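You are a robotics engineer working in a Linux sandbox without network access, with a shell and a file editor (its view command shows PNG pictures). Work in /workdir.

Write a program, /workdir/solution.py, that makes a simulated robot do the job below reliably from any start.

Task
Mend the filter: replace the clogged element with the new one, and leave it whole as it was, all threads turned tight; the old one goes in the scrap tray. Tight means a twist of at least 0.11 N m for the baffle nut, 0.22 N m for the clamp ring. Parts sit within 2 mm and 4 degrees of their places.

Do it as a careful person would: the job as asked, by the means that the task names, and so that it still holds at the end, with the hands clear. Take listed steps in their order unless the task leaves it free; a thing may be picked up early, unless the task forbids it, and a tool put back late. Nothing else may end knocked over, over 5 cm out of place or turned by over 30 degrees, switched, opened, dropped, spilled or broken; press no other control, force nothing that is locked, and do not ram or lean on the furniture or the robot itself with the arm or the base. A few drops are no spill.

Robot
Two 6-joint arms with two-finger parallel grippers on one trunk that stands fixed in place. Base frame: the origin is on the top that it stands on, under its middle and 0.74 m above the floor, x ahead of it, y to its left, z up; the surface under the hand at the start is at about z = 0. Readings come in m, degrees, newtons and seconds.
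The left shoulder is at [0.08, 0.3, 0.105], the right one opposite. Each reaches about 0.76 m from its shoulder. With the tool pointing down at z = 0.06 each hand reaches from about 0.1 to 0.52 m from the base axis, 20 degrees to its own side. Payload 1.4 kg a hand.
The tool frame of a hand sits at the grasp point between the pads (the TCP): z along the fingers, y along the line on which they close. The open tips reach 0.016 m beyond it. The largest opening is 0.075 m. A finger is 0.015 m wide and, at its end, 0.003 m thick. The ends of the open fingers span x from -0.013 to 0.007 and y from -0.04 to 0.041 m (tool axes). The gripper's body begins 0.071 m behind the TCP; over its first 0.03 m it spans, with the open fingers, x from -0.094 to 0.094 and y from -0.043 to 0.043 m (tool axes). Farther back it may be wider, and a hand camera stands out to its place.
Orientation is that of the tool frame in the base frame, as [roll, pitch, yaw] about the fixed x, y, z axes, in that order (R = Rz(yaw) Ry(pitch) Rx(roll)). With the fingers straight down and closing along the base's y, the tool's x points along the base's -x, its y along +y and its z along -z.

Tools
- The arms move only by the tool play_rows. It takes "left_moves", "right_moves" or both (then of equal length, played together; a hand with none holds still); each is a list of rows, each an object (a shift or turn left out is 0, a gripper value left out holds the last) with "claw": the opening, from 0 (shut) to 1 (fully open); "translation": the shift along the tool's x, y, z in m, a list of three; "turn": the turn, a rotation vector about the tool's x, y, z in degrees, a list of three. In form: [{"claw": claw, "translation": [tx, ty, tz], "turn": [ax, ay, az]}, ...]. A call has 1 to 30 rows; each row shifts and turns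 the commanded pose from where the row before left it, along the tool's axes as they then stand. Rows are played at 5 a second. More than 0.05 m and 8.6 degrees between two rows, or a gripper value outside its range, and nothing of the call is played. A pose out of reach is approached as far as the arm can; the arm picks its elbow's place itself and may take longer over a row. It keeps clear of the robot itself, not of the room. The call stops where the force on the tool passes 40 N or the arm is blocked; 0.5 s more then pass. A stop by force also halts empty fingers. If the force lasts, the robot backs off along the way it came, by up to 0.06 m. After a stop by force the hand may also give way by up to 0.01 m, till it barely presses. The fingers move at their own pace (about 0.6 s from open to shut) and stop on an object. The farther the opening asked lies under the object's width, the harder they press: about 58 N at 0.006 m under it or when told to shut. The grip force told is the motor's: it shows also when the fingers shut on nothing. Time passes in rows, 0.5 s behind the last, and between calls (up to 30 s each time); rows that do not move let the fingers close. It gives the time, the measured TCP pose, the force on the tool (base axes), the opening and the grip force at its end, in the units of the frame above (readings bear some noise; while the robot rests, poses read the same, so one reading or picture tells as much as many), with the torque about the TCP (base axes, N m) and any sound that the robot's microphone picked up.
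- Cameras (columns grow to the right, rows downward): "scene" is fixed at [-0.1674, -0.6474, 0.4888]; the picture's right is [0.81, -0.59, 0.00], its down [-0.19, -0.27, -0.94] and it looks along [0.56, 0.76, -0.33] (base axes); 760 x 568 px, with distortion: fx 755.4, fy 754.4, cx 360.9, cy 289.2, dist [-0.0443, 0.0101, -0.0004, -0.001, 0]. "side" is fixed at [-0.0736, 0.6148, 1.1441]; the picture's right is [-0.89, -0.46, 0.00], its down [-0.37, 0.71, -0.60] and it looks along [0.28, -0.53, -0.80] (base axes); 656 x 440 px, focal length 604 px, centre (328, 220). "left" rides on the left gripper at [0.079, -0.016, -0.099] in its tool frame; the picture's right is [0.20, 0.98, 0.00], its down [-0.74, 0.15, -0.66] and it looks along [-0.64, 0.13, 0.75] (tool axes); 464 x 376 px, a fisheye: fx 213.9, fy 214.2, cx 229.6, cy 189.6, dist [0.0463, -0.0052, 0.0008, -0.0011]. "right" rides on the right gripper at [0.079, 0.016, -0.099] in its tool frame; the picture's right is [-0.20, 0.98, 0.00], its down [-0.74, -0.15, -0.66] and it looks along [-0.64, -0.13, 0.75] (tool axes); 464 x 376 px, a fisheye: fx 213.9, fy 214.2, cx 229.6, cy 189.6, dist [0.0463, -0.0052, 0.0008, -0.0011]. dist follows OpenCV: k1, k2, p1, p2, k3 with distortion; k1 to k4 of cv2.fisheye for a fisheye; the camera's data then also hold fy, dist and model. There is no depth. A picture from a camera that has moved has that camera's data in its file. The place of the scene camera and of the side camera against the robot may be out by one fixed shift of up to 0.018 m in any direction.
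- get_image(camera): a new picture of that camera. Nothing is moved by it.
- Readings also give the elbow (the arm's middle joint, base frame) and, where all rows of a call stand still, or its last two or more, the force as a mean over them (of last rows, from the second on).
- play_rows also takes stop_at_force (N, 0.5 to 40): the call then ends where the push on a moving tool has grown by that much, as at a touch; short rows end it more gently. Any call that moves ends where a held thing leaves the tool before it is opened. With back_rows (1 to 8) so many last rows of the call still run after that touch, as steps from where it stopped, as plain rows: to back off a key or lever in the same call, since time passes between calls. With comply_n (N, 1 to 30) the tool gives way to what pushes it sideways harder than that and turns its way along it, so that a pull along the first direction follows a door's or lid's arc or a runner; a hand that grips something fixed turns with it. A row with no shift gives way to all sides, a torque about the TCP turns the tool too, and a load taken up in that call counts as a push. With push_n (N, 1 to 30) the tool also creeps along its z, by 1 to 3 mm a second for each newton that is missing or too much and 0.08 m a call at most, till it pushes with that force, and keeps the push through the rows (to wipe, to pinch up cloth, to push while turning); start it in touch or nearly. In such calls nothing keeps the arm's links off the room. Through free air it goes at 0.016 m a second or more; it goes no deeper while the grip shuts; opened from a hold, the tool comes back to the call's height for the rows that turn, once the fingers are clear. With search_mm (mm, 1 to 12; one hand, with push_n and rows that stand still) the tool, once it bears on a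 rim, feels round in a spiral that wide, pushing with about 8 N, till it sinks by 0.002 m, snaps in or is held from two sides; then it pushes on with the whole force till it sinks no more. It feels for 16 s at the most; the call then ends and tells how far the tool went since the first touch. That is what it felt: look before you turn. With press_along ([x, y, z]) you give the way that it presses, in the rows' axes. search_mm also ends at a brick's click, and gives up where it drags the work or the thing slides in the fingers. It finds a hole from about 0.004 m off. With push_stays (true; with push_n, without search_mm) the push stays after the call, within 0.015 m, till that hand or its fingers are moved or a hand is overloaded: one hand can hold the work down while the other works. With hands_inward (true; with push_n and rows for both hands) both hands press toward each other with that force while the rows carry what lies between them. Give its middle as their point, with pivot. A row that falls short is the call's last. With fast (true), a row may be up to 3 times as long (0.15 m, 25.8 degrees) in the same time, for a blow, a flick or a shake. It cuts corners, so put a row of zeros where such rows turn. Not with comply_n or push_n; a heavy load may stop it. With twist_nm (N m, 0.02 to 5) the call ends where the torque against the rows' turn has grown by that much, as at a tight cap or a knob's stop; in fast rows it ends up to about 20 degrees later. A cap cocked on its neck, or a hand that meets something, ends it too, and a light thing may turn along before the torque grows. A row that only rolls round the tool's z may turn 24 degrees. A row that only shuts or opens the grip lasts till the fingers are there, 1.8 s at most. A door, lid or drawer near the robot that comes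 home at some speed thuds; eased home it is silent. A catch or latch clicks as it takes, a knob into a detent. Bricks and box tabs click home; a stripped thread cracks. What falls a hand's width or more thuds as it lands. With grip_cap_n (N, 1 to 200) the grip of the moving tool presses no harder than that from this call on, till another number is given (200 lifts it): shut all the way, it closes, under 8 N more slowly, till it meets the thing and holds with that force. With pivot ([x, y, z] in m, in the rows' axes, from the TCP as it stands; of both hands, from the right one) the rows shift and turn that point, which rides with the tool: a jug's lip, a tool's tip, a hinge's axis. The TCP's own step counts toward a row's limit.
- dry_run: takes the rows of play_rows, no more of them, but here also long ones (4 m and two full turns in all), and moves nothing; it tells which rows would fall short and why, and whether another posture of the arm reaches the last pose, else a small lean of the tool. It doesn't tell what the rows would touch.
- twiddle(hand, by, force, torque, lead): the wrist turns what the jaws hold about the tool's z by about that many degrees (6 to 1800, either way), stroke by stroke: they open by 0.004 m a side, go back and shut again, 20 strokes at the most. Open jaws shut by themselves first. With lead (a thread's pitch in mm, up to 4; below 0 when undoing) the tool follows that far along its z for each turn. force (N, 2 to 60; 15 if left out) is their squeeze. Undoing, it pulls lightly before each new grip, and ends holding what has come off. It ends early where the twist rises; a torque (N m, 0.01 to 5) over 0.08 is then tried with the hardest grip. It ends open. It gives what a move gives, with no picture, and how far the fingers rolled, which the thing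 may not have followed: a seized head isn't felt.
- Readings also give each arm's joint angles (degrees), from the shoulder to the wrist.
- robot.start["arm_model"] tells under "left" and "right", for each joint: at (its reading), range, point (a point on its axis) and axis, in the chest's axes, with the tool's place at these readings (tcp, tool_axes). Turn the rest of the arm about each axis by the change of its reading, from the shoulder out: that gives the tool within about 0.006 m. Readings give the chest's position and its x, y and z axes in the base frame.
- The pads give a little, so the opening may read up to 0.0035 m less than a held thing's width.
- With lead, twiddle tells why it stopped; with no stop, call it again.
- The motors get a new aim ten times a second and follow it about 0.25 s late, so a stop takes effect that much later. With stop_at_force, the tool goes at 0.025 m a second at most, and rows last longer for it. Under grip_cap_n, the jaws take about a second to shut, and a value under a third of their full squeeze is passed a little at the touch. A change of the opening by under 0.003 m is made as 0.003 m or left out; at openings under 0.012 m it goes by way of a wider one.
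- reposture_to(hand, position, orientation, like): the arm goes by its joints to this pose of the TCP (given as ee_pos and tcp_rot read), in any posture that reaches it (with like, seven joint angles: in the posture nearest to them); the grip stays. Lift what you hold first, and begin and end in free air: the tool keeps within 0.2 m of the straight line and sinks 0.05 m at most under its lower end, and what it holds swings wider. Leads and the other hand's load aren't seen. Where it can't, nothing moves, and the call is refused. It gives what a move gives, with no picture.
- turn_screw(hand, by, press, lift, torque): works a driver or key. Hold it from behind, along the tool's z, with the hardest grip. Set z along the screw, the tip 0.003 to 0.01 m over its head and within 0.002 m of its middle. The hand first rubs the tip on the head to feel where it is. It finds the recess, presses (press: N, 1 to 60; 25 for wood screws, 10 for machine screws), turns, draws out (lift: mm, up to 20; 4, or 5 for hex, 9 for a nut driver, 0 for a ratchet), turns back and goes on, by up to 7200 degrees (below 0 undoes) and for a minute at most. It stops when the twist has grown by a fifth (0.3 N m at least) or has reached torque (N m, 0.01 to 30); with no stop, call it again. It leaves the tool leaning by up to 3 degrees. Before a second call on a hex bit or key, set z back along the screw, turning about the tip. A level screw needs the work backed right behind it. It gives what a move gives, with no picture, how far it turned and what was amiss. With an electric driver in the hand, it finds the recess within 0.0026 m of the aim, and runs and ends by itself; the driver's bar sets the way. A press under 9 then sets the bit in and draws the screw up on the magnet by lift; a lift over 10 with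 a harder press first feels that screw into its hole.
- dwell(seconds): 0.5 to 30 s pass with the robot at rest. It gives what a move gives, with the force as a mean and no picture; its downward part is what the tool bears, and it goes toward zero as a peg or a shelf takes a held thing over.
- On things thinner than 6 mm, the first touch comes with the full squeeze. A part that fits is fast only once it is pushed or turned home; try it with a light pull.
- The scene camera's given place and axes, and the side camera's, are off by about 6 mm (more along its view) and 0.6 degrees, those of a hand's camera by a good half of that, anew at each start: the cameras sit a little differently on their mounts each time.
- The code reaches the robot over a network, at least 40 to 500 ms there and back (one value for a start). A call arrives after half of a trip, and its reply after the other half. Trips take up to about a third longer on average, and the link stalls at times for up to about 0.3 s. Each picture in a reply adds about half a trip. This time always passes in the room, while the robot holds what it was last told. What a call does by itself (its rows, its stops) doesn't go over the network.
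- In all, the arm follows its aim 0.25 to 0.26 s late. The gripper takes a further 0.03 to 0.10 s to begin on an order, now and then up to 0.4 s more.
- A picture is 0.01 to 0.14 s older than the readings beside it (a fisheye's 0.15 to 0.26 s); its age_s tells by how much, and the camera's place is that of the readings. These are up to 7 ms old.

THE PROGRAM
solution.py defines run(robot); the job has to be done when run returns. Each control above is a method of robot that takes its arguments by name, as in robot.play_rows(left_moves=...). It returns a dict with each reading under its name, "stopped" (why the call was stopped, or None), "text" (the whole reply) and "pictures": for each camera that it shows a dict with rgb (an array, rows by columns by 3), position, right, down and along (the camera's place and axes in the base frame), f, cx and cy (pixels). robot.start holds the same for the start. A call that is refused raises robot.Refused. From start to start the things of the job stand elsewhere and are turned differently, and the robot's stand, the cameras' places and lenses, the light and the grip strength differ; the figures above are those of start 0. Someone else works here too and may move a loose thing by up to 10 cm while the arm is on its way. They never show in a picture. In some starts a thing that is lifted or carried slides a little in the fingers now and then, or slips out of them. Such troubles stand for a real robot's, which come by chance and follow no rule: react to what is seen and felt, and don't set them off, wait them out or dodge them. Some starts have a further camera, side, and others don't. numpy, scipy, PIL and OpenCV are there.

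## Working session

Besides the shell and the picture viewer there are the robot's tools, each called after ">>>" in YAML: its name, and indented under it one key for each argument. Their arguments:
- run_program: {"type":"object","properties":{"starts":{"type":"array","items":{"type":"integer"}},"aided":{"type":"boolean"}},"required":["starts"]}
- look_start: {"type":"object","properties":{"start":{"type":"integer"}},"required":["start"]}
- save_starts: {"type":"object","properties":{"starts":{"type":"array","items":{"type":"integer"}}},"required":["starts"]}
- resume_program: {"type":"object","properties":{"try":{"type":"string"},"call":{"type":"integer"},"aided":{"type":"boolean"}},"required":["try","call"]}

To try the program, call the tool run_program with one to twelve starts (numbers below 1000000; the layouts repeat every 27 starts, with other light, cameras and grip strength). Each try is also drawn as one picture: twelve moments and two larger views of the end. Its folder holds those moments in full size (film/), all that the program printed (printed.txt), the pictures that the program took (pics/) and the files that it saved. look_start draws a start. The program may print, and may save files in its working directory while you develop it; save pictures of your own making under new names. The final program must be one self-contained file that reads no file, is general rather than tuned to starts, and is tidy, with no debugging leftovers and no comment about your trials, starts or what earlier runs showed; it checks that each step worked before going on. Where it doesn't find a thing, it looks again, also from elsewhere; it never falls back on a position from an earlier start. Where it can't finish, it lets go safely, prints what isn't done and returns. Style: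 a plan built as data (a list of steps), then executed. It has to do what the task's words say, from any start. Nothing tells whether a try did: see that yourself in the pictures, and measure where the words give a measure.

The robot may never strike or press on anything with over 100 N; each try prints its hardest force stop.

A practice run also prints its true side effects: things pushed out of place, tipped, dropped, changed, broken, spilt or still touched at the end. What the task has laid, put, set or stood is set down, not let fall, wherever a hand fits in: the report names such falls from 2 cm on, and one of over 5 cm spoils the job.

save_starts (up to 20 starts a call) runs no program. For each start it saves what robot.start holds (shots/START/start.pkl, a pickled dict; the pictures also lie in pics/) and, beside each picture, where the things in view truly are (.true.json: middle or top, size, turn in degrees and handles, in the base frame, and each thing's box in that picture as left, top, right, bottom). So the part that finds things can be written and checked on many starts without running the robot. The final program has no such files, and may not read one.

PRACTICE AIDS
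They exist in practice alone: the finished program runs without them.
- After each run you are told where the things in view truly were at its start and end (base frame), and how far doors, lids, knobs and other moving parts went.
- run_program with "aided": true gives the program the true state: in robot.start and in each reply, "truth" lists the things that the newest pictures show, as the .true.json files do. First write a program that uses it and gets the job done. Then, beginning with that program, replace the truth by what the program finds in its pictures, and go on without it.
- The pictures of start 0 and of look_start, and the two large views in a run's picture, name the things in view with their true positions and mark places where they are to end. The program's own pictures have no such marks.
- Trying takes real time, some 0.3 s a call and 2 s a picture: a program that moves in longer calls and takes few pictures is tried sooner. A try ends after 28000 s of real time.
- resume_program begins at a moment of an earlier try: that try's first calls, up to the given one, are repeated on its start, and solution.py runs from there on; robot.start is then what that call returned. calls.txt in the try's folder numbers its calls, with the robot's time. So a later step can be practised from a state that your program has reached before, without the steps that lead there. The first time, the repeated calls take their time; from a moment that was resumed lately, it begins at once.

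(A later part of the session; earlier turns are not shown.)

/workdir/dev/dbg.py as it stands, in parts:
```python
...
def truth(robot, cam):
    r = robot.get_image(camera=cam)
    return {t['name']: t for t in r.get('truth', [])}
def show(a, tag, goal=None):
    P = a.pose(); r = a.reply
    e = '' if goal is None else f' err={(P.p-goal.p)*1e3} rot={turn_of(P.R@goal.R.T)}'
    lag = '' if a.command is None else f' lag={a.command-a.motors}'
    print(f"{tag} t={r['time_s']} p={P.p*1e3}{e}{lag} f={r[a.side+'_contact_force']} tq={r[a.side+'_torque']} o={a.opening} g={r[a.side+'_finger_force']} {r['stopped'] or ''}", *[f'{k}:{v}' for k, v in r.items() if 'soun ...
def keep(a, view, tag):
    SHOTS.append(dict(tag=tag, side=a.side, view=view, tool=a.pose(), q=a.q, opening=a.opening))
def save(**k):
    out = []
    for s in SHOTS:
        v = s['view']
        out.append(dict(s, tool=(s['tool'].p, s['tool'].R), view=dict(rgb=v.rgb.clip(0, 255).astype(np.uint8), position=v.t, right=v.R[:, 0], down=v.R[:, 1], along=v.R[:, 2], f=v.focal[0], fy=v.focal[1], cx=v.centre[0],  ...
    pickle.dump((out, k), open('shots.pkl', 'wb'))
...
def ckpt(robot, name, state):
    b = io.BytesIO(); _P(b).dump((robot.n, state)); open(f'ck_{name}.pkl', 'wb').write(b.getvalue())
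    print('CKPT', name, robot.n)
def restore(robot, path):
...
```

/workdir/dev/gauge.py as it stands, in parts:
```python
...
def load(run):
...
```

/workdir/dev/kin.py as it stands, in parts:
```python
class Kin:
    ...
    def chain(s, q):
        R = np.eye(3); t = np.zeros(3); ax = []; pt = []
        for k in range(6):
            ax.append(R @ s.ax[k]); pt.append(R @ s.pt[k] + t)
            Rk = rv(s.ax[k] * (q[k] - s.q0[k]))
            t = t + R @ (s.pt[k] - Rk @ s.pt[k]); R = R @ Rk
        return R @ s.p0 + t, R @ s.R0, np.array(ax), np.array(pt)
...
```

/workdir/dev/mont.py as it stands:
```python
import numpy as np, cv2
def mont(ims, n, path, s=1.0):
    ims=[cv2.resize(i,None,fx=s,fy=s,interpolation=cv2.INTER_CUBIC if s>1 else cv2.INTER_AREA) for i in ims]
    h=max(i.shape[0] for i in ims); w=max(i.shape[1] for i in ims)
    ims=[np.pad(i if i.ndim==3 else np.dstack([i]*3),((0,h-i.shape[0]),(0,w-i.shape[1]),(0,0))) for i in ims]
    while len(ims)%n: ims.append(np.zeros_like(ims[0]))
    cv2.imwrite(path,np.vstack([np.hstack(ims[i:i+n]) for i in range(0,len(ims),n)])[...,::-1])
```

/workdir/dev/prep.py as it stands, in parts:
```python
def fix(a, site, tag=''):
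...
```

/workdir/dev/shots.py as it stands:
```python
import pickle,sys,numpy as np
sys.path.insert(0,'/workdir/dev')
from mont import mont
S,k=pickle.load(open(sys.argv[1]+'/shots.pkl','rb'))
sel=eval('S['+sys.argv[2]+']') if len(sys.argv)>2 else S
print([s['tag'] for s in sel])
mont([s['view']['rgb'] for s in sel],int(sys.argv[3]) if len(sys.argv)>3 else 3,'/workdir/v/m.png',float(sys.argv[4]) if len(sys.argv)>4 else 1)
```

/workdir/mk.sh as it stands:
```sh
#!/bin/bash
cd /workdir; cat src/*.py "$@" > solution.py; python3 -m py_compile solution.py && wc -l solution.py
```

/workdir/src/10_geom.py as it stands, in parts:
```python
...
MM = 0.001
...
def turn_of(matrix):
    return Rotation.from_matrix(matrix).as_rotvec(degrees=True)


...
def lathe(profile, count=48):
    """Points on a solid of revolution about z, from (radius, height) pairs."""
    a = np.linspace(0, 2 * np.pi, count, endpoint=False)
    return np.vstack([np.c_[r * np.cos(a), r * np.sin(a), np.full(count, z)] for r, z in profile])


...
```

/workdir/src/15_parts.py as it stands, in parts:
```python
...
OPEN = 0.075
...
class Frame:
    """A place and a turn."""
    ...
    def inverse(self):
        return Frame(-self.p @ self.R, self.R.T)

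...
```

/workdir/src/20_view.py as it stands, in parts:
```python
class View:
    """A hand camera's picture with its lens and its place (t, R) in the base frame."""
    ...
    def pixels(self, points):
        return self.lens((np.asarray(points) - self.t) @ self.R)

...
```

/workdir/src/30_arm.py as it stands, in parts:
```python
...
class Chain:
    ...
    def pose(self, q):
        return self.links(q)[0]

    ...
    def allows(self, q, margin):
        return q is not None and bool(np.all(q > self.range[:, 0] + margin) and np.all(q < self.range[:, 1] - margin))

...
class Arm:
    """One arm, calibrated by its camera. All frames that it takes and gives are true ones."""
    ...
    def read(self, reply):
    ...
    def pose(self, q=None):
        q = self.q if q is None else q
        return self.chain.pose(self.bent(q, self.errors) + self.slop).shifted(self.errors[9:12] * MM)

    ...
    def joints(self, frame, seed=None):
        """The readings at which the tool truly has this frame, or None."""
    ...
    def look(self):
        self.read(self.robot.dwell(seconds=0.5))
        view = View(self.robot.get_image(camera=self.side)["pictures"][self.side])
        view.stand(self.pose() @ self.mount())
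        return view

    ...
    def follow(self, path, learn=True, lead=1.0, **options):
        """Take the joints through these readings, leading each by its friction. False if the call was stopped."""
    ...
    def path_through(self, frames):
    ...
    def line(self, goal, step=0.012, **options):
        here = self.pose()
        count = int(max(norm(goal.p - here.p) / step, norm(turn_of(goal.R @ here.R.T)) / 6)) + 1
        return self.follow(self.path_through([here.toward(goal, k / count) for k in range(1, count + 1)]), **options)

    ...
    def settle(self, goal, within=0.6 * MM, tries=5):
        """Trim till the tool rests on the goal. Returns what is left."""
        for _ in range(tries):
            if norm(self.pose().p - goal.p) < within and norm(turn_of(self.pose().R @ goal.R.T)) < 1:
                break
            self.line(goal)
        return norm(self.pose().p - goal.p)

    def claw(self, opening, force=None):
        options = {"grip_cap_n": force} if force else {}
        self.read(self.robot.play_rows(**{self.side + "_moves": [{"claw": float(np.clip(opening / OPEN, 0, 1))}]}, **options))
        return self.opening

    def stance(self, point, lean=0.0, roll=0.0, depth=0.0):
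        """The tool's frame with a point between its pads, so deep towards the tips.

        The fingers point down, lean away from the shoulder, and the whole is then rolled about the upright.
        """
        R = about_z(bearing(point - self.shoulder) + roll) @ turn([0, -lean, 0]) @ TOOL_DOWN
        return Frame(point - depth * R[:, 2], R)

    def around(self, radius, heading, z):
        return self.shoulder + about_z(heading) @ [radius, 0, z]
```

View /workdir/v/m.png

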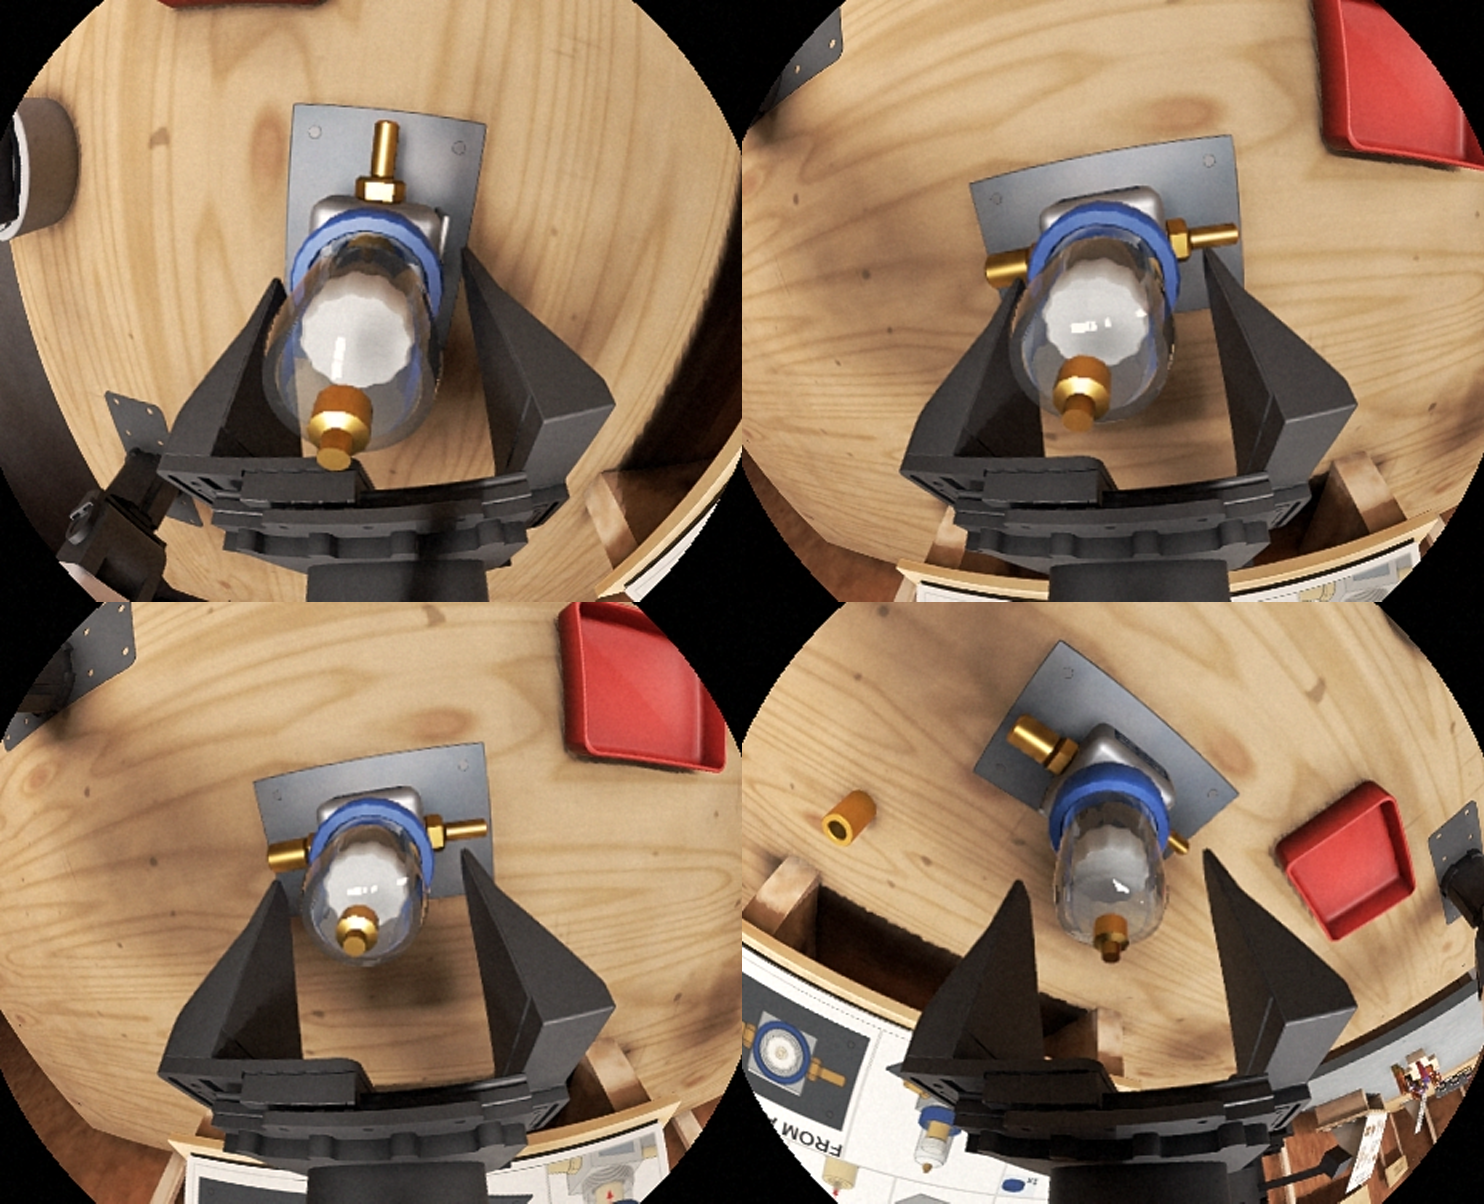

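```bash
cd /workdir
cat > dev/off.py <<'E'
import pickle,glob,numpy as np
G={'__name__':'sol'}
exec(''.join(open(f).read() for f in sorted(glob.glob('/workdir/src/*.py'))),globals())
np.set_printoptions(linewidth=200, precision=2, suppress=True)
class R:
    def __init__(s,n): s.start=pickle.load(open(f'/workdir/shots/{n}/start.pkl','rb'))
E
cat > /tmp/t.py <<'E'
exec(open('/workdir/dev/off.py').read())
a=Arm(R(0),'right'); print(a.chain.range)
for r in (.22,.29,.361):
  print('r',r)
  for lean in (-20,-10,0,10,20,30,40):
    row=[]
    for roll in (-110,-90,-60,-30,0,30,60,90,110):
      q=None; ok=[]
      for z in np.arange(.04,.3,.004):
        q2=a.joints(a.stance(a.around(r,40,z),lean,roll),q if q is not None else np.array([40,25,78,77,0,0.])+0*a.q if False else (q if q is not None else a.q))
        if a.chain.allows(q2,4): ok.append(z)
        if q2 is not None: q=q2
      row.append('%3d-%3d'%(ok[0]*1e3,ok[-1]*1e3) if ok else '   -   ')
    print('  lean %3d'%lean,*row)
E
python3 /tmp/t.py
```

```text
[[-148.  173.]
 [ -88.  118.]
 [   2.  175.]
 [ -88.   88.]
 [   2.  178.]
 [-118.  118.]]
r 0.22
  lean -20  40-167  40-147  40-119  40- 99  40- 91  40- 99  40-119  40-147  40-167
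  lean -10  40-163  40-155  40-139  40-131  40-123  40-131  40-139  40-155  40-163
  lean   0  40-155  40-155  40-159  40-159  40-159  40-159  40-159  40-155  40-155
  lean  10  40-139  40-155  40-175  40-191  40-195  40-191  40-175  40-155  40-139
  lean  20    -     40-143  40-191  40-223  40-235  40-223  40-191  40-143    -   
  lean  30    -     40-127  40-199  40-255  40-279  40-259  40-199  40-127    -   
  lean  40    -     40-107  40-199  40-291  40-295  40-291  40-199  40-107    -   
r 0.29
  lean -20  40-187  40-151  40-107  40- 71  40- 55  40- 71  40-107  40-151  40-187
  lean -10  40-175  40-159  40-131  40-115  40-107  40-115  40-131  40-159  40-175
  lean   0  40-159  40-159  40-155  40-155  40-151  40-155  40-155  40-159  40-159
  lean  10  40-143  40-155  40-179  40-191  40-199  40-191  40-179  40-155  40-143
  lean  20    -     40-151  40-199  40-231  40-243  40-231  40-199  40-151    -   
  lean  30    -     40-135  40-215  40-271  40-291  40-271  40-215  40-135    -   
  lean  40    -     40-119  40-227  40-295  40-295  40-295  40-227  40-119    -   
r 0.361
  lean -20  40-183  40-139  40- 67    -       -       -     40- 67  40-139  40-183
  lean -10  40-167  40-143  40-103  40- 75  40- 63  40- 75  40-103  40-143  40-167
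  lean   0  40-147  40-143  40-135  40-127  40-123  40-127  40-135  40-143  40-147
  lean  10  40-127  40-139  40-159  40-175  40-179  40-175  40-159  40-139  40-127
  lean  20  40- 99  40-135  40-187  40-219  40-231  40-219  40-187  40-135  40- 99
  lean  30    -     40-123  40-207  40-267  40-283  40-267  40-207  40-123    -   
  lean  40    -     40-107  40-231  40-295  40-295  40-295  40-231  40-107    -   
```

```bash
cd /workdir; cat >> dev/dbg.py <<'E'
def tr(a, names):
    T = truth(a.robot, a.side)
    print('    truth', [(n[:6], (np.array(T[n]['centre'])*1e3).tolist(), T[n]['yaw'], T[n]['tilt']) for n in names if n in T])
E
cat > dev/e7.py <<'E'
def run(robot):
    robot, (a, site) = restore(robot, '/workdir/runs/010_start0/ck_ringoff.pkl'); F = site.p
    def at(P, z, lean=22, roll=0, depth=0): return a.stance(P + [0, 0, z], lean, roll, depth)
    a.line(at(F, .125)); fix(a, site, 'pre')
    a.line(at(F, .100), step=.006); a.settle(at(F, .100)); a.claw(0, 20); show(a, 'grip', at(F, .1)); fix(a, site, 'held')
    a.line(at(F, .175), step=.006); show(a, 'lifted', at(F, .175)); tr(a, ['clamp ring', 'filter bowl']); fix(a, site, 'lifted')
    P = np.array([.25, -.25, 0])
    a.line(at(P, .175)); a.line(at(P, .065)); keep(a, a.look(), 'over'); tr(a, ['clamp ring', 'filter bowl'])
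    for z in (.055, .052, .049, .046):
        a.line(at(P, z), step=.003); show(a, 'down', at(P, z)); tr(a, ['clamp ring', 'filter bowl'])
    a.claw(OPEN); keep(a, a.look(), 'parked'); tr(a, ['clamp ring', 'filter bowl'])
    a.line(at(P, .14)); keep(a, a.look(), 'parked2')
    a.line(at(F, .14, 35)); fix(a, site, 'inside')
    a.line(at(F, .12, 0)); fix(a, site, 'inside')
    ckpt(robot, 'bowloff', (a, site))
    z = .106; lo, hi = -90, 90
    a.follow(a.path_through([at(F, .12, 0, r) for r in np.linspace(0, lo, 10)])); a.claw(.046)
    a.line(at(F, z, 0, lo), step=.004); fix(a, site, 'nut')
    for k in range(14):
        a.claw(0, 20); show(a, 'grip', at(F, z, 0, lo))
        rolls = np.linspace(lo, hi, 25)[1:]
        a.follow(a.path_through([at(F, z + .001 * (r - lo) / 360, 0, r) for r in rolls]), learn=False)
        z += .0005
        z0 = a.pose().p[2]
        a.line(at(F, z + .008, 0, hi), learn=False); rise = a.pose().p[2] - z0
        print(k, 'rise', rise); tr(a, ['baffle nut', 'clogged element'])
        if rise > .005: break
        a.line(at(F, z, 0, hi), learn=False)
        a.claw(.046)
        a.follow(a.path_through([at(F, z, 0, r) for r in rolls[::-1]] + [at(F, z, 0, lo)]))
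    a.line(at(F, .135, 0, hi), step=.004); fix(a, site, 'nutoff'); tr(a, ['baffle nut', 'clogged element'])
    ckpt(robot, 'nutoff', (a, site))
    save(F=F)
E
./mk.sh dev/dbg.py dev/prep.py dev/e7.py
```

```text
711 solution.py
```

>>> resume_program:
  try: "010_start0"
  call: 124
  aided: true

```text
start 0: the program ran to its end; ended at 455 s after 136 calls; force stops 0; side effects: af baffle is still touched; picture: runs/011_start0/film.png
truly, at the start (base frame, m): new element middle [0.388, -0.193, 0.018], turned 177.0 degrees; filter bowl middle [0.26, -0.05, 0.098], turned -90.0 degrees; baffle nut middle [0.26, -0.05, 0.098], turned -90.0 degrees; clamp ring middle [0.26, -0.05, 0.057], turned -90.0 degrees; clogged element middle [0.26, -0.05, 0.072], turned -90.0 degrees; scrap top [0.177, 0.148, 0.004], turned -95.0 degrees; scrap tray middle [0.177, 0.148, 0.015], turned -95.0 degrees; filter leaflet middle [0.589, -0.05, 0.234], turned -90.0 degrees
truly, at the end (base frame, m): new element middle [0.388, -0.193, 0.018], turned 177.0 degrees; filter bowl middle [0.256, -0.245, 0.047], turned -156.0 degrees; baffle nut middle [0.258, -0.053, 0.127], turned -83.0 degrees; clamp ring middle [0.256, -0.245, 0.01], turned -95.0 degrees; clogged element middle [0.26, -0.05, 0.072], turned -90.0 degrees; scrap top [0.177, 0.148, 0.004], turned -95.0 degrees; scrap tray middle [0.177, 0.148, 0.015], turned -95.0 degrees; filter leaflet middle [0.589, -0.05, 0.234], turned -90.0 degrees
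=[1.5, 1.9, 0.4] tq=[-0.02, 0.0, -0.02] o=0.0306 g=15.9 
4 rise 0.0006992756052872084
    truth [('baffle', [260.0, -50.0, 100.0], 96.0, 0), ('clogge', [260.0, -50.0, 72.0], -90.0, 0)]
grip t=346.9 p=[259.68 -50.15 107.06] err=[-0.32 -0.15 -1.44] rot=[-0.2   0.13 -1.58] lag=[-0.4  -0.96  0.02 -0.52  0.67  0.68] f=[0.2, 1.3, 0.3] tq=[0.0, 0.0, 0.06] o=0.0306 g=17.0 
5 rise 0.0004607843620007823
    truth [('baffle', [260.0, -50.0, 101.0], -84.0, 0), ('clogge', [260.0, -50.0, 72.0], -90.0, 0)]
grip t=363.1 p=[259.75 -50.01 108.13] err=[-0.25 -0.01 -0.87] rot=[-0.43  0.19 -1.26] lag=[-0.51 -1.2   0.34 -0.83  0.56  0.68] f=[0.7, 2.4, 1.0] tq=[0.01, 0.0, 0.03] o=0.0306 g=16.9 
6 rise 0.0006478071919470418
    truth [('baffle', [260.0, -50.0, 101.0], 96.0, 0), ('clogge', [260.0, -50.0, 72.0], -90.0, 0)]
grip t=379.8 p=[259.82 -50.17 108.48] err=[-0.18 -0.17 -1.02] rot=[-0.2   0.16 -1.49] lag=[-0.46 -1.08  0.15 -0.61  0.6   0.61] f=[0.3, 0.8, 1.6] tq=[0.01, -0.03, 0.06] o=0.0306 g=17.1 
7 rise 0.0005038374633131171
    truth [('baffle', [260.0, -50.0, 102.0], -83.0, 0), ('clogge', [260.0, -50.0, 72.0], -90.0, 0)]
grip t=396.2 p=[259.98 -50.26 108.72] err=[-0.02 -0.26 -1.28] rot=[-0.18  0.15 -1.48] lag=[-0.42 -1.09  0.12 -0.51  0.61  0.56] f=[1.0, 1.3, 0.5] tq=[-0.01, 0.02, 0.04] o=0.0306 g=17.0 
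8 rise 0.0005058997213773231
    truth [('baffle', [260.0, -50.0, 102.0], 96.0, 0), ('clogge', [260.0, -50.0, 72.0], -90.0, 0)]
grip t=412.4 p=[259.88 -50.07 110.27] err=[-0.12 -0.07 -0.23] rot=[-0.19  0.14 -1.58] lag=[-0.46 -1.03  0.3  -0.74  0.6   0.61] f=[1.9, 0.9, 1.1] tq=[-0.08, 0.11, 0.03] o=0.0306 g=16.5 
9 rise 0.0007585776884957152
    truth [('baffle', [260.0, -50.0, 103.0], -84.0, 0), ('clogge', [260.0, -50.0, 72.0], -90.0, 0)]
grip t=428.6 p=[259.64 -50.34 110.85] err=[-0.36 -0.34 -0.15] rot=[-0.06 -0.02 -1.69] lag=[-0.47 -0.77 -0.02 -0.5   0.6   0.55] f=[0.4, 1.5, 1.4] tq=[0.01, -0.02, 0.05] o=0.0306 g=17.0 
10 rise 0.0007029156822757898
    truth [('baffle', [260.0, -50.0, 103.0], 97.0, 0), ('clogge', [260.0, -50.0, 72.0], -90.0, 0)]
grip t=445.2 p=[260.53 -50.55 110.82] err=[ 0.53 -0.55 -0.68] rot=[-0.17  0.13 -1.68] lag=[-0.34 -0.92  0.07 -0.62  0.58  0.73] f=[0.5, 1.8, 1.1] tq=[-0.18, 0.12, 0.03] o=0.0306 g=17.0 
11 rise 0.0060113602582071435
    truth [('baffle', [258.0, -52.0, 110.0], -83.0, 1), ('clogge', [260.0, -50.0, 72.0], -90.0, 0)]
    truth [('baffle', [258.0, -53.0, 127.0], -83.0, 1), ('clogge', [260.0, -50.0, 72.0], -90.0, 0)]
CKPT nutoff 260
```

```bash
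cd /workdir; cut -c1-210 runs/011_start0/printed.txt | head -26; python3 dev/shots.py runs/011_start0 1: 3 1.25
```

```text
grip t=215.6 p=[260.45 -50.49 101.29] err=[ 0.45 -0.49  1.29] rot=[ 0.03 -0.07 -0.1 ] lag=[-0.2  -0.87 -1.14  0.83  0.7  -0.67] f=[0.4, -0.2, 1.0] tq=[0.04, 0.0, -0.03] o=0.0429 g=16.8 
lifted t=220.2 p=[260.22 -52.18 172.28] err=[ 0.22 -2.18 -2.72] rot=[-0.12  0.01 -0.09] lag=[ 0.06  1.47 -2.26  1.55  0.85 -0.45] f=[-2.4, -1.4, -2.5] tq=[0.04, 0.01, -0.02] o=0.0429 g=16.5 
    truth [('clamp ', [259.0, -52.0, 128.0], -58.0, 0), ('filter', [259.0, -52.0, 169.0], -118.0, 0)]
    truth [('clamp ', [252.0, -248.0, 24.0], -94.0, 0), ('filter', [251.0, -249.0, 65.0], -154.0, 0)]
down t=232.5 p=[ 251.07 -248.77   61.03] err=[1.07 1.23 6.03] rot=[ 0.46 -0.07 -0.92] lag=[ 0.14 -0.6   1.81 -2.18 -0.06  1.24] f=[1.6, 0.1, 0.3] tq=[-0.04, -0.01, 0.04] o=0.0429 g=16.8 
    truth [('clamp ', [253.0, -246.0, 16.0], -95.0, 1), ('filter', [252.0, -247.0, 57.0], -155.0, 1)]
down t=233.9 p=[ 250.52 -247.97   60.13] err=[0.52 2.03 8.13] rot=[ 0.59 -0.07 -1.25] f=[0.6, -0.7, 0.0] tq=[0.04, 0.02, 0.01] o=0.0429 g=16.3 
    truth [('clamp ', [253.0, -246.0, 16.0], -96.0, 1), ('filter', [252.0, -247.0, 57.0], -156.0, 1)]
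down t=235.9 p=[ 251.41 -247.58   59.92] err=[ 1.41  2.42 10.92] rot=[ 0.66 -0.28 -1.18] f=[-1.2, -0.1, 0.0] tq=[0.02, 0.04, 0.02] o=0.0429 g=16.6 
    truth [('clamp ', [254.0, -245.0, 15.0], -96.0, 1), ('filter', [253.0, -246.0, 56.0], -156.0, 1)]
down t=238.0 p=[ 252.17 -247.3    59.65] err=[ 2.17  2.7  13.65] rot=[ 0.7  -0.4  -1.13] f=[0.4, 0.0, 0.9] tq=[-0.01, 0.03, 0.01] o=0.0429 g=16.9 
    truth [('clamp ', [255.0, -245.0, 15.0], -96.0, 1), ('filter', [254.0, -246.0, 56.0], -156.0, 1)]
    truth [('clamp ', [256.0, -245.0, 10.0], -95.0, 0), ('filter', [256.0, -245.0, 47.0], -156.0, 0)]
CKPT bowloff 170
grip t=265.5 p=[259.68 -49.85 103.16] err=[-0.32  0.15 -2.84] rot=[ 0.01  0.09 -0.26] lag=[-0.28 -1.    0.29 -0.44 -0.92 -0.93] f=[1.3, 1.2, 1.0] tq=[0.05, -0.12, -0.07] o=0.0309 g=16.1 
0 rise 0.000529632383674733
    truth [('baffle', [260.0, -50.0, 98.0], 91.0, 0), ('clogge', [260.0, -50.0, 72.0], -90.0, 0)]
grip t=281.8 p=[260.32 -50.16 104.25] err=[ 0.32 -0.16 -2.25] rot=[-0.36  0.07 -1.16] lag=[-0.31 -1.08  0.43 -0.91  0.54  0.77] f=[-0.2, 1.7, 1.6] tq=[-0.06, 0.01, 0.02] o=0.0309 g=16.5 
1 rise 0.0005117062327780197
    truth [('baffle', [260.0, -50.0, 99.0], -88.0, 0), ('clogge', [260.0, -50.0, 72.0], -90.0, 0)]
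grip t=298.1 p=[260.   -50.29 104.33] err=[-0.   -0.29 -2.67] rot=[-0.34  0.15 -1.37] lag=[-0.31 -1.08  0.16 -0.67  0.63  0.75] f=[-0.5, 2.0, 0.2] tq=[0.04, -0.11, 0.0] o=0.0306 g=16.0 
2 rise 0.0005790367473078872
    truth [('baffle', [260.0, -50.0, 99.0], 94.0, 0), ('clogge', [260.0, -50.0, 72.0], -90.0, 0)]
grip t=314.4 p=[259.61 -50.39 105.67] err=[-0.39 -0.39 -1.83] rot=[-0.07 -0.12 -1.49] lag=[-0.37 -0.74 -0.13 -0.3   0.64  0.68] f=[0.7, 1.6, 0.0] tq=[-0.1, 0.07, -0.02] o=0.0306 g=16.8 
3 rise 0.0006932230941678053
    truth [('baffle', [260.0, -50.0, 100.0], -85.0, 0), ('clogge', [260.0, -50.0, 72.0], -90.0, 0)]
['held', 'lifted', 'over', 'parked', 'parked2', 'inside', 'inside', 'nut', 'nutoff']
```

View /workdir/v/m.png

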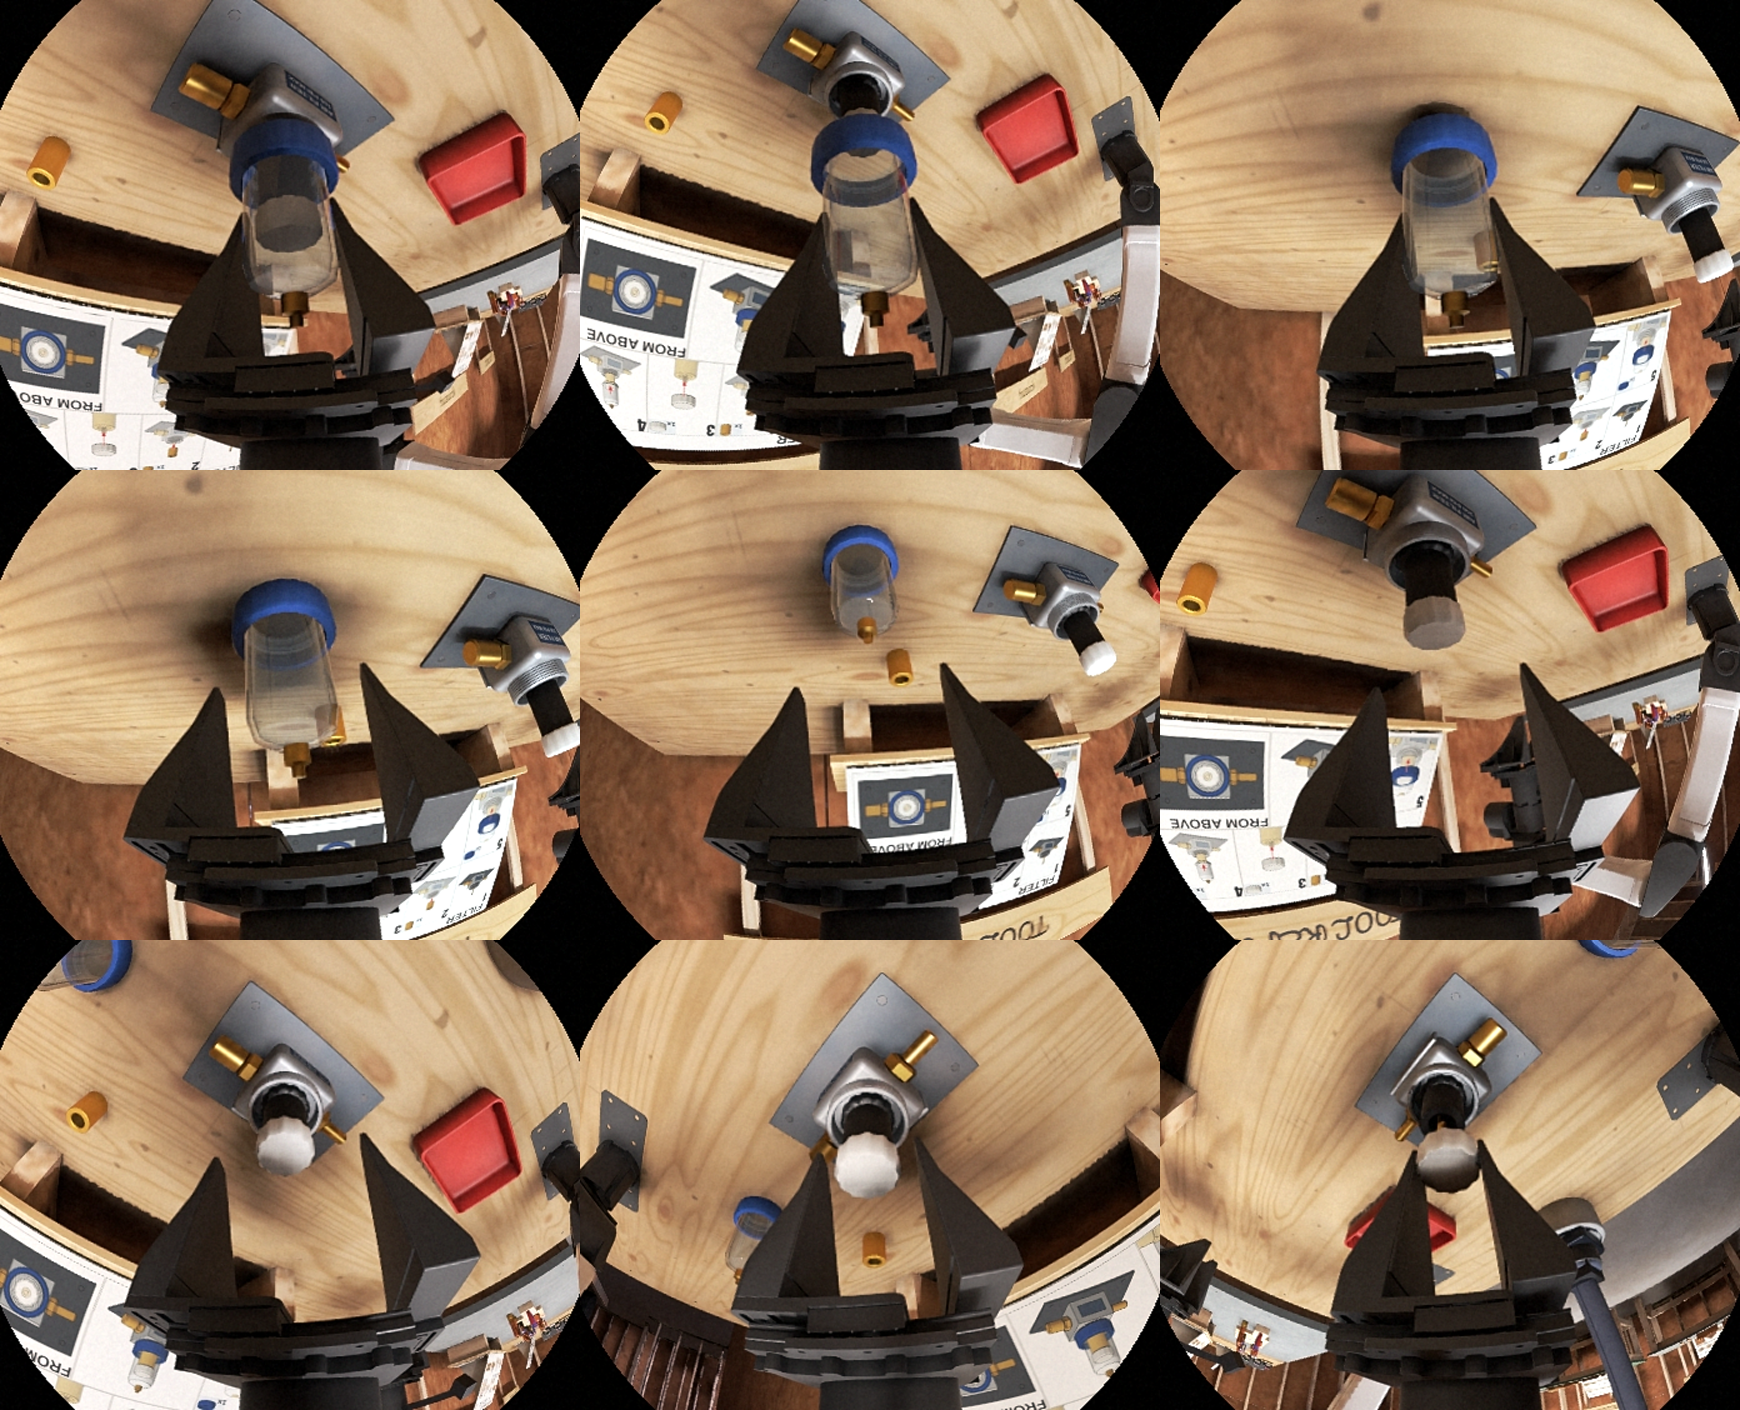

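```bash
cd /workdir
head -2 runs/011_start0/calls.txt; tail -2 runs/011_start0/calls.txt; cat > dev/e8.py <<'E'
def run(robot):
    robot, (a, site) = restore(robot, '/workdir/runs/011_start0/ck_nutoff.pkl'); F = site.p
    def at(P, z, lean=22, roll=0, depth=0): return a.stance(P + [0, 0, z], lean, roll, depth)
    def dry(goal):
        rows = [r for r, _ in a.rows([a.joints(goal)])]
        st = a.chain.pose(a.command).inverse() @ a.chain.pose(a.joints(goal))
        r = robot.dry_run(**{a.side + '_moves': [{'translation': st.p.tolist(), 'turn': turn_of(st.R).tolist()}]})
        print('DRY', list(r), r['text'][:600])
    N = np.array([.30, -.36, 0])
    a.line(at(F, .14, 0, 90)); a.line(at(F, .14, 0, 0)); a.line(at(N, .15, 0)); a.line(at(N, .04, 0))
    dry(at(np.array([.22, -.32, 0]), .05)); dry(at(np.array([.0, -.02, 0]), .05, 0)); dry(at(N, .02, 0))
    keep(a, a.look(), 'nut over'); tr(a, ['baffle nut'])
    for z in (.022, .018, .015):
        a.line(at(N, z, 0), step=.003); show(a, 'down', at(N, z)); tr(a, ['baffle nut'])
    a.claw(.05); a.line(at(N, .06, 0)); keep(a, a.look(), 'nut parked'); tr(a, ['baffle nut'])
    a.line(at(N, .16, 15)); a.line(at(F, .16, 15)); a.line(at(F, .12, 15)); fix(a, site, 'element')
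    a.line(at(F, .083, 15), step=.006); a.settle(at(F, .083, 15)); a.claw(0, 15); show(a, 'grip', at(F, .083, 15)); fix(a, site, 'el held')
    a.line(at(F, .11, 15), step=.004); show(a, 'lift', at(F, .11, 15)); tr(a, ['clogged element'])
    a.line(at(F, .16, 15), step=.006); fix(a, site, 'el up'); tr(a, ['clogged element'])
    E = np.array([.36, -.28, 0])
    a.line(at(E, .16, 15)); a.line(at(E, .04, 15)); a.line(at(E, .027, 15), step=.003); a.claw(.05); a.line(at(E, .07, 15)); keep(a, a.look(), 'el parked'); tr(a, ['clogged element'])
    a.line(at(E, .16, 15)); a.line(at(F, .16, 15)); a.claw(OPEN)
    a.line(at(F, .105, 0)); fix(a, site, 'stem')
    a.line(at(F, .085, 30)); fix(a, site, 'stem')
    a.line(at(F, .1, 45)); fix(a, site, 'stem')
    a.line(at(F, .12, 15)); fix(a, site, 'stem')
    ckpt(robot, 'bare', (a, site))
    save(F=F)
E
./mk.sh dev/dbg.py dev/prep.py dev/e8.py
```

```text
1 1.1 s reposture_to
2 3.3 s play_rows
259 454.8 s get_image
260 455.1 s get_image
706 solution.py
```

>>> resume_program:
  try: "011_start0"
  call: 260
  aided: true

```text
start 0: the program ran to its end; ended at 540 s after 64 calls; force stops 0; side effects: none; picture: runs/012_start0/film.png
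truly, at the start (base frame, m): new element middle [0.388, -0.193, 0.018], turned 177.0 degrees; filter bowl middle [0.26, -0.05, 0.098], turned -90.0 degrees; baffle nut middle [0.26, -0.05, 0.098], turned -90.0 degrees; clamp ring middle [0.26, -0.05, 0.057], turned -90.0 degrees; clogged element middle [0.26, -0.05, 0.072], turned -90.0 degrees; scrap top [0.177, 0.148, 0.004], turned -95.0 degrees; scrap tray middle [0.177, 0.148, 0.015], turned -95.0 degrees; filter leaflet middle [0.589, -0.05, 0.234], turned -90.0 degrees
truly, at the end (base frame, m): new element middle [0.388, -0.193, 0.018], turned 177.0 degrees; filter bowl middle [0.256, -0.245, 0.047], turned -156.0 degrees; clamp ring middle [0.256, -0.245, 0.01], turned -95.0 degrees; clogged element middle [0.361, -0.278, 0.018], turned -138.0 degrees; scrap top [0.177, 0.148, 0.004], turned -95.0 degrees; scrap tray middle [0.177, 0.148, 0.015], turned -95.0 degrees; filter leaflet middle [0.589, -0.05, 0.234], turned -90.0 degrees
DRY ['stopped', 'text', 'right hand would fall short', 'truth', 'pictures'] right hand would fall short: row 1 (row 1: the arm would meet the robot's body; short by 0.033 m and 9.0 degrees; no clear posture reaches the last pose from here; it does with the tool turned by [-26.0, 4.0, -14.0] degrees about the base axes)
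DRY ['stopped', 'text', 'right hand would fall short', 'truth', 'pictures'] right hand would fall short: row 1 (row 1: the arm would meet the robot's body; short by 0.365 m and 90.0 degrees; no clear posture reaches the last pose from here)
DRY ['stopped', 'text', 'every row is in reach', 'truth', 'pictures'] every row is in reach
    truth [('baffle', [301.0, -356.0, 32.0], 120.0, 1)]
down t=472.6 p=[ 301.4  -361.07   22.51] err=[ 1.4  -1.07  0.51] rot=[ 5.36 20.9   0.13] lag=[ 0.7   1.31  0.4  -0.52  0.69 -0.43] f=[-0.4, 0.1, 0.5] tq=[0.02, -0.02, -0.04] o=0.0306 g=16.3 
    truth [('baffle', [300.0, -357.0, 13.0], 121.0, 1)]
down t=473.8 p=[ 300.74 -360.12   17.99] err=[ 0.74 -0.12 -0.01] rot=[ 5.55 21.1  -0.63] lag=[ 0.67  1.25  0.36 -0.52  0.65  1.26] f=[0.3, -0.2, 1.4] tq=[0.02, -0.03, 0.03] o=0.0306 g=16.2 
    truth [('baffle', [300.0, -356.0, 10.0], 121.0, 1)]
down t=475.0 p=[ 301.41 -360.64   15.92] err=[ 1.41 -0.64  0.92] rot=[ 5.47 21.15 -0.14] lag=[ 0.71  1.16  0.7  -0.74  0.7  -0.69] f=[0.6, 0.3, 2.9] tq=[0.0, 0.08, -0.02] o=0.0306 g=16.0 
    truth [('baffle', [300.0, -356.0, 8.0], 121.0, 1)]
    truth [('baffle', [300.0, -357.0, 8.0], 121.0, 0)]
grip t=498.8 p=[259.99 -48.79  83.03] err=[-0.01  1.21  0.03] rot=[ 0.15 -0.18  0.39] lag=[ 0.31  1.32 -1.6  -0.69  0.57 -0.65] f=[-0.2, -0.8, 0.8] tq=[0.03, 0.05, -0.02] o=0.0273 g=10.4 
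lift t=502.3 p=[258.13 -50.88 106.6 ] err=[-1.87 -0.88 -3.4 ] rot=[-0.5   0.48 -0.38] lag=[-0.45 -1.03 -2.02  1.01 -0.9   0.63] f=[1.4, 0.7, -1.8] tq=[0.0, -0.05, 0.03] o=0.0273 g=10.3 
    truth [('clogge', [257.0, -52.0, 96.0], -91.0, 1)]
    truth [('clogge', [257.0, -52.0, 148.0], -90.0, 1)]
    truth [('clogge', [361.0, -278.0, 18.0], -138.0, 0)]
CKPT bare 324
```

```bash
cd /workdir; python3 - <<'E'
import pickle,sys,numpy as np,cv2
sys.path.insert(0,'/workdir/dev')
from mont import mont
S,k=pickle.load(open('runs/012_start0/shots.pkl','rb'))
print([s['tag'] for s in S])
mont([cv2.resize(s['view']['rgb'][20:230,130:330],None,fx=2.2,fy=2.2,interpolation=cv2.INTER_CUBIC) for s in S],4,'v/m.png',1)
E
```

```text
['nut over', 'nut parked', 'element', 'el held', 'el up', 'el parked', 'stem', 'stem', 'stem', 'stem']
```

View /workdir/v/m.png

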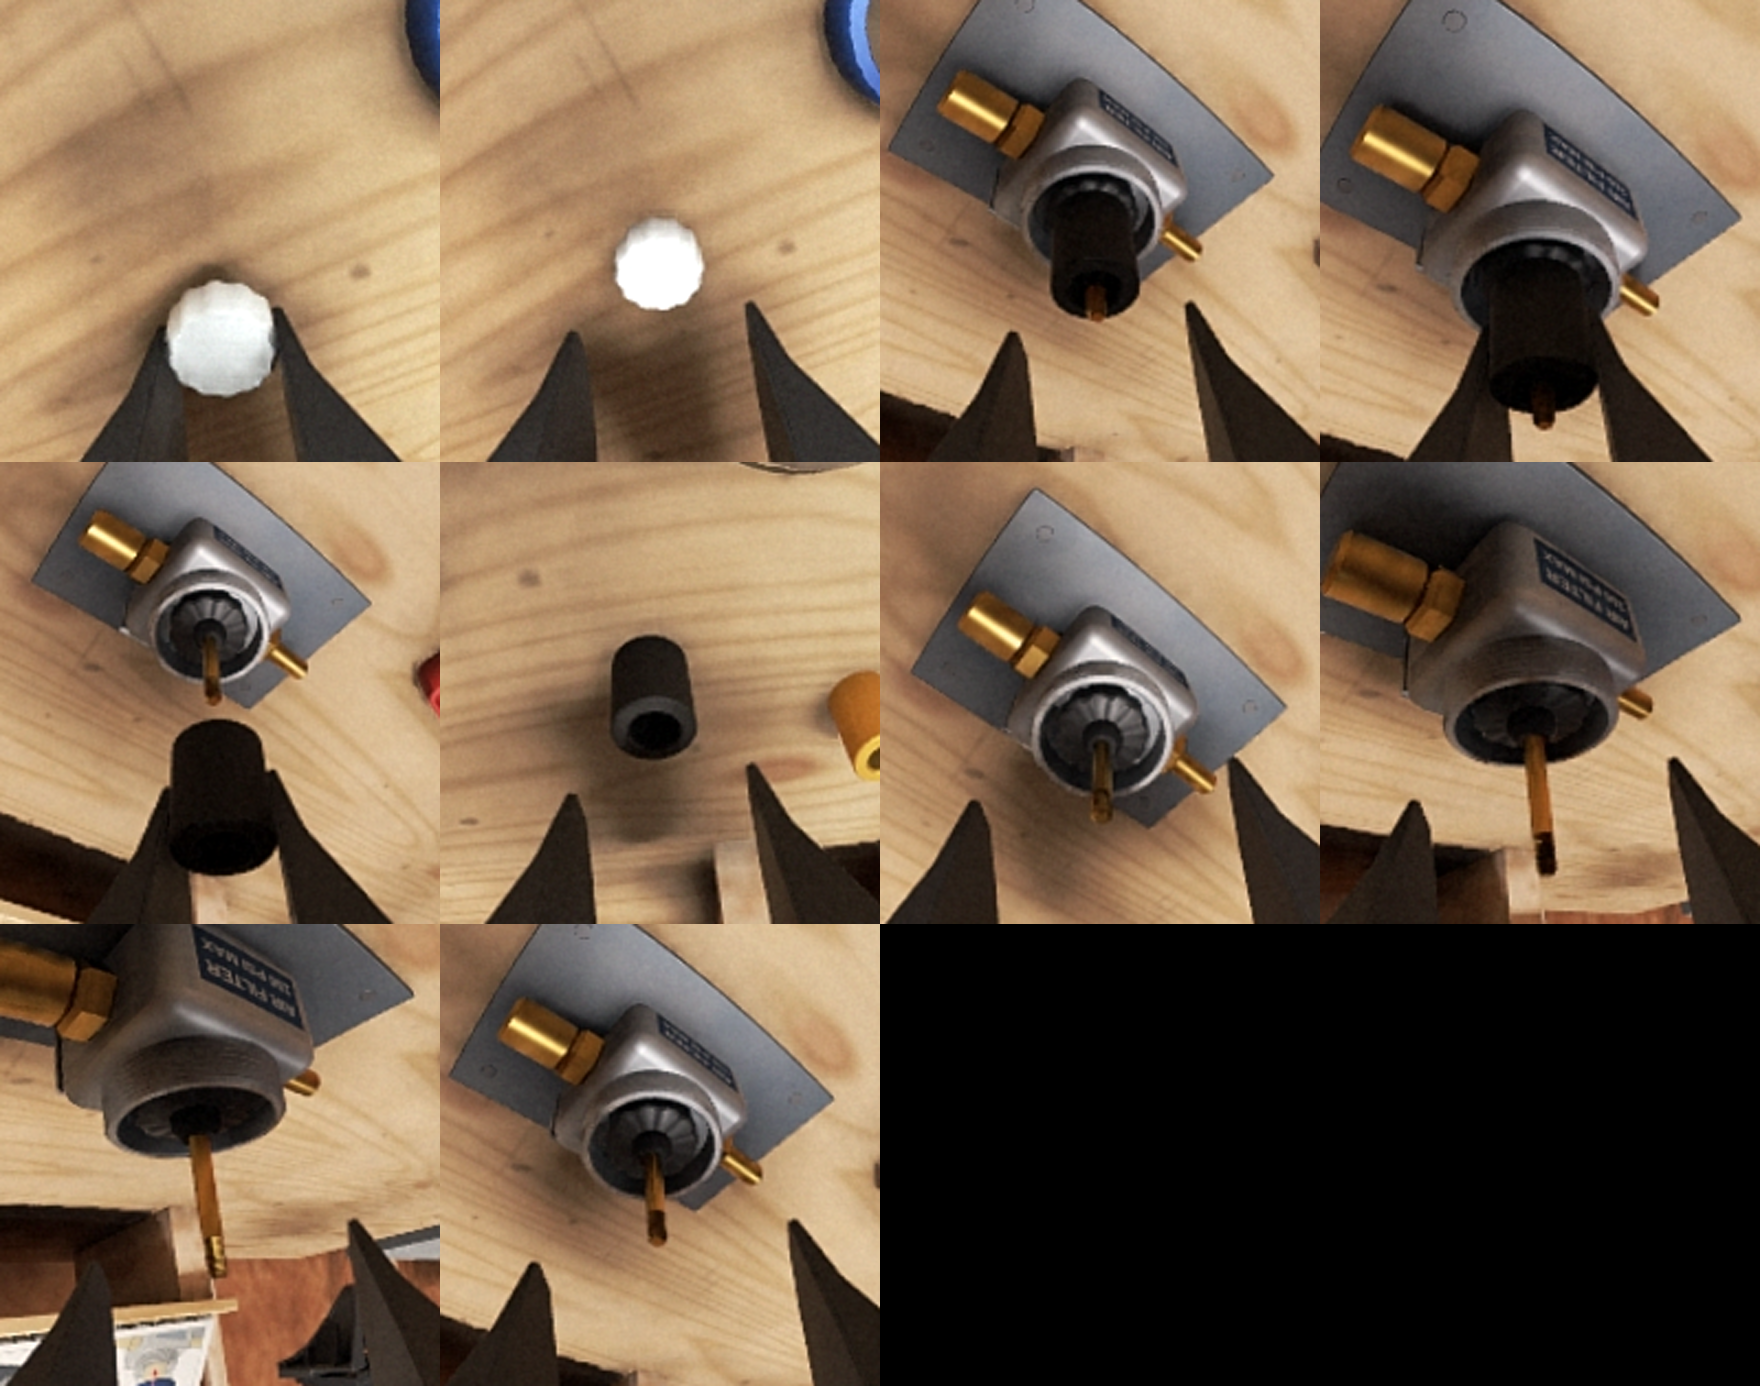

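```bash
cd /workdir
cat > /tmp/t.py <<'E'
exec(open('/workdir/dev/off.py').read())
import sys; sys.path.insert(0,'/workdir/dev')
from mont import mont
def load(r):
    S,k=pickle.load(open(f'/workdir/runs/{r}/shots.pkl','rb'))
    out=[]
    for s in S:
        v=View(s['view']); v.rgb=s['view']['rgb'].astype(np.float32); out.append((s['tag'],v,Frame(*s['tool']),s['opening']))
    return out
A=load('012_start0'); B=load('011_start0')
F=np.array([.26,-.05,0])
ims=[]
for i in (6,7,8,9):
    tag,v,T,o=A[i]
    c=v.pixels(F+[0,0,.075]); x0,y0=int(c[0]-60),int(c[1]-65); s=7
    im=cv2.resize(np.clip(255*(v.rgb/255)**.7,0,255).astype(np.uint8)[y0:y0+130,x0:x0+120],None,fx=s,fy=s,interpolation=cv2.INTER_CUBIC)
    def dot(P,col):
        for p in (v.pixels(P)-[x0,y0]+.5)*s-.5: cv2.circle(im,(int(p[0]),int(p[1])),1,col,-1)
    dot(F+lathe([(3,100)],16)*MM,(0,255,0)); dot(F+lathe([(26,56)],48)*MM,(255,0,0)); dot(F+lathe([(7.5,54)],24)*MM,(0,255,255)); dot(F+np.outer(np.arange(50,106,5),[0,0,1e-3]),(255,255,0))
    ims.append(im)
mont(ims,2,'/workdir/v/m.png',1)
E
python3 /tmp/t.py
```

```text
(no output)
```

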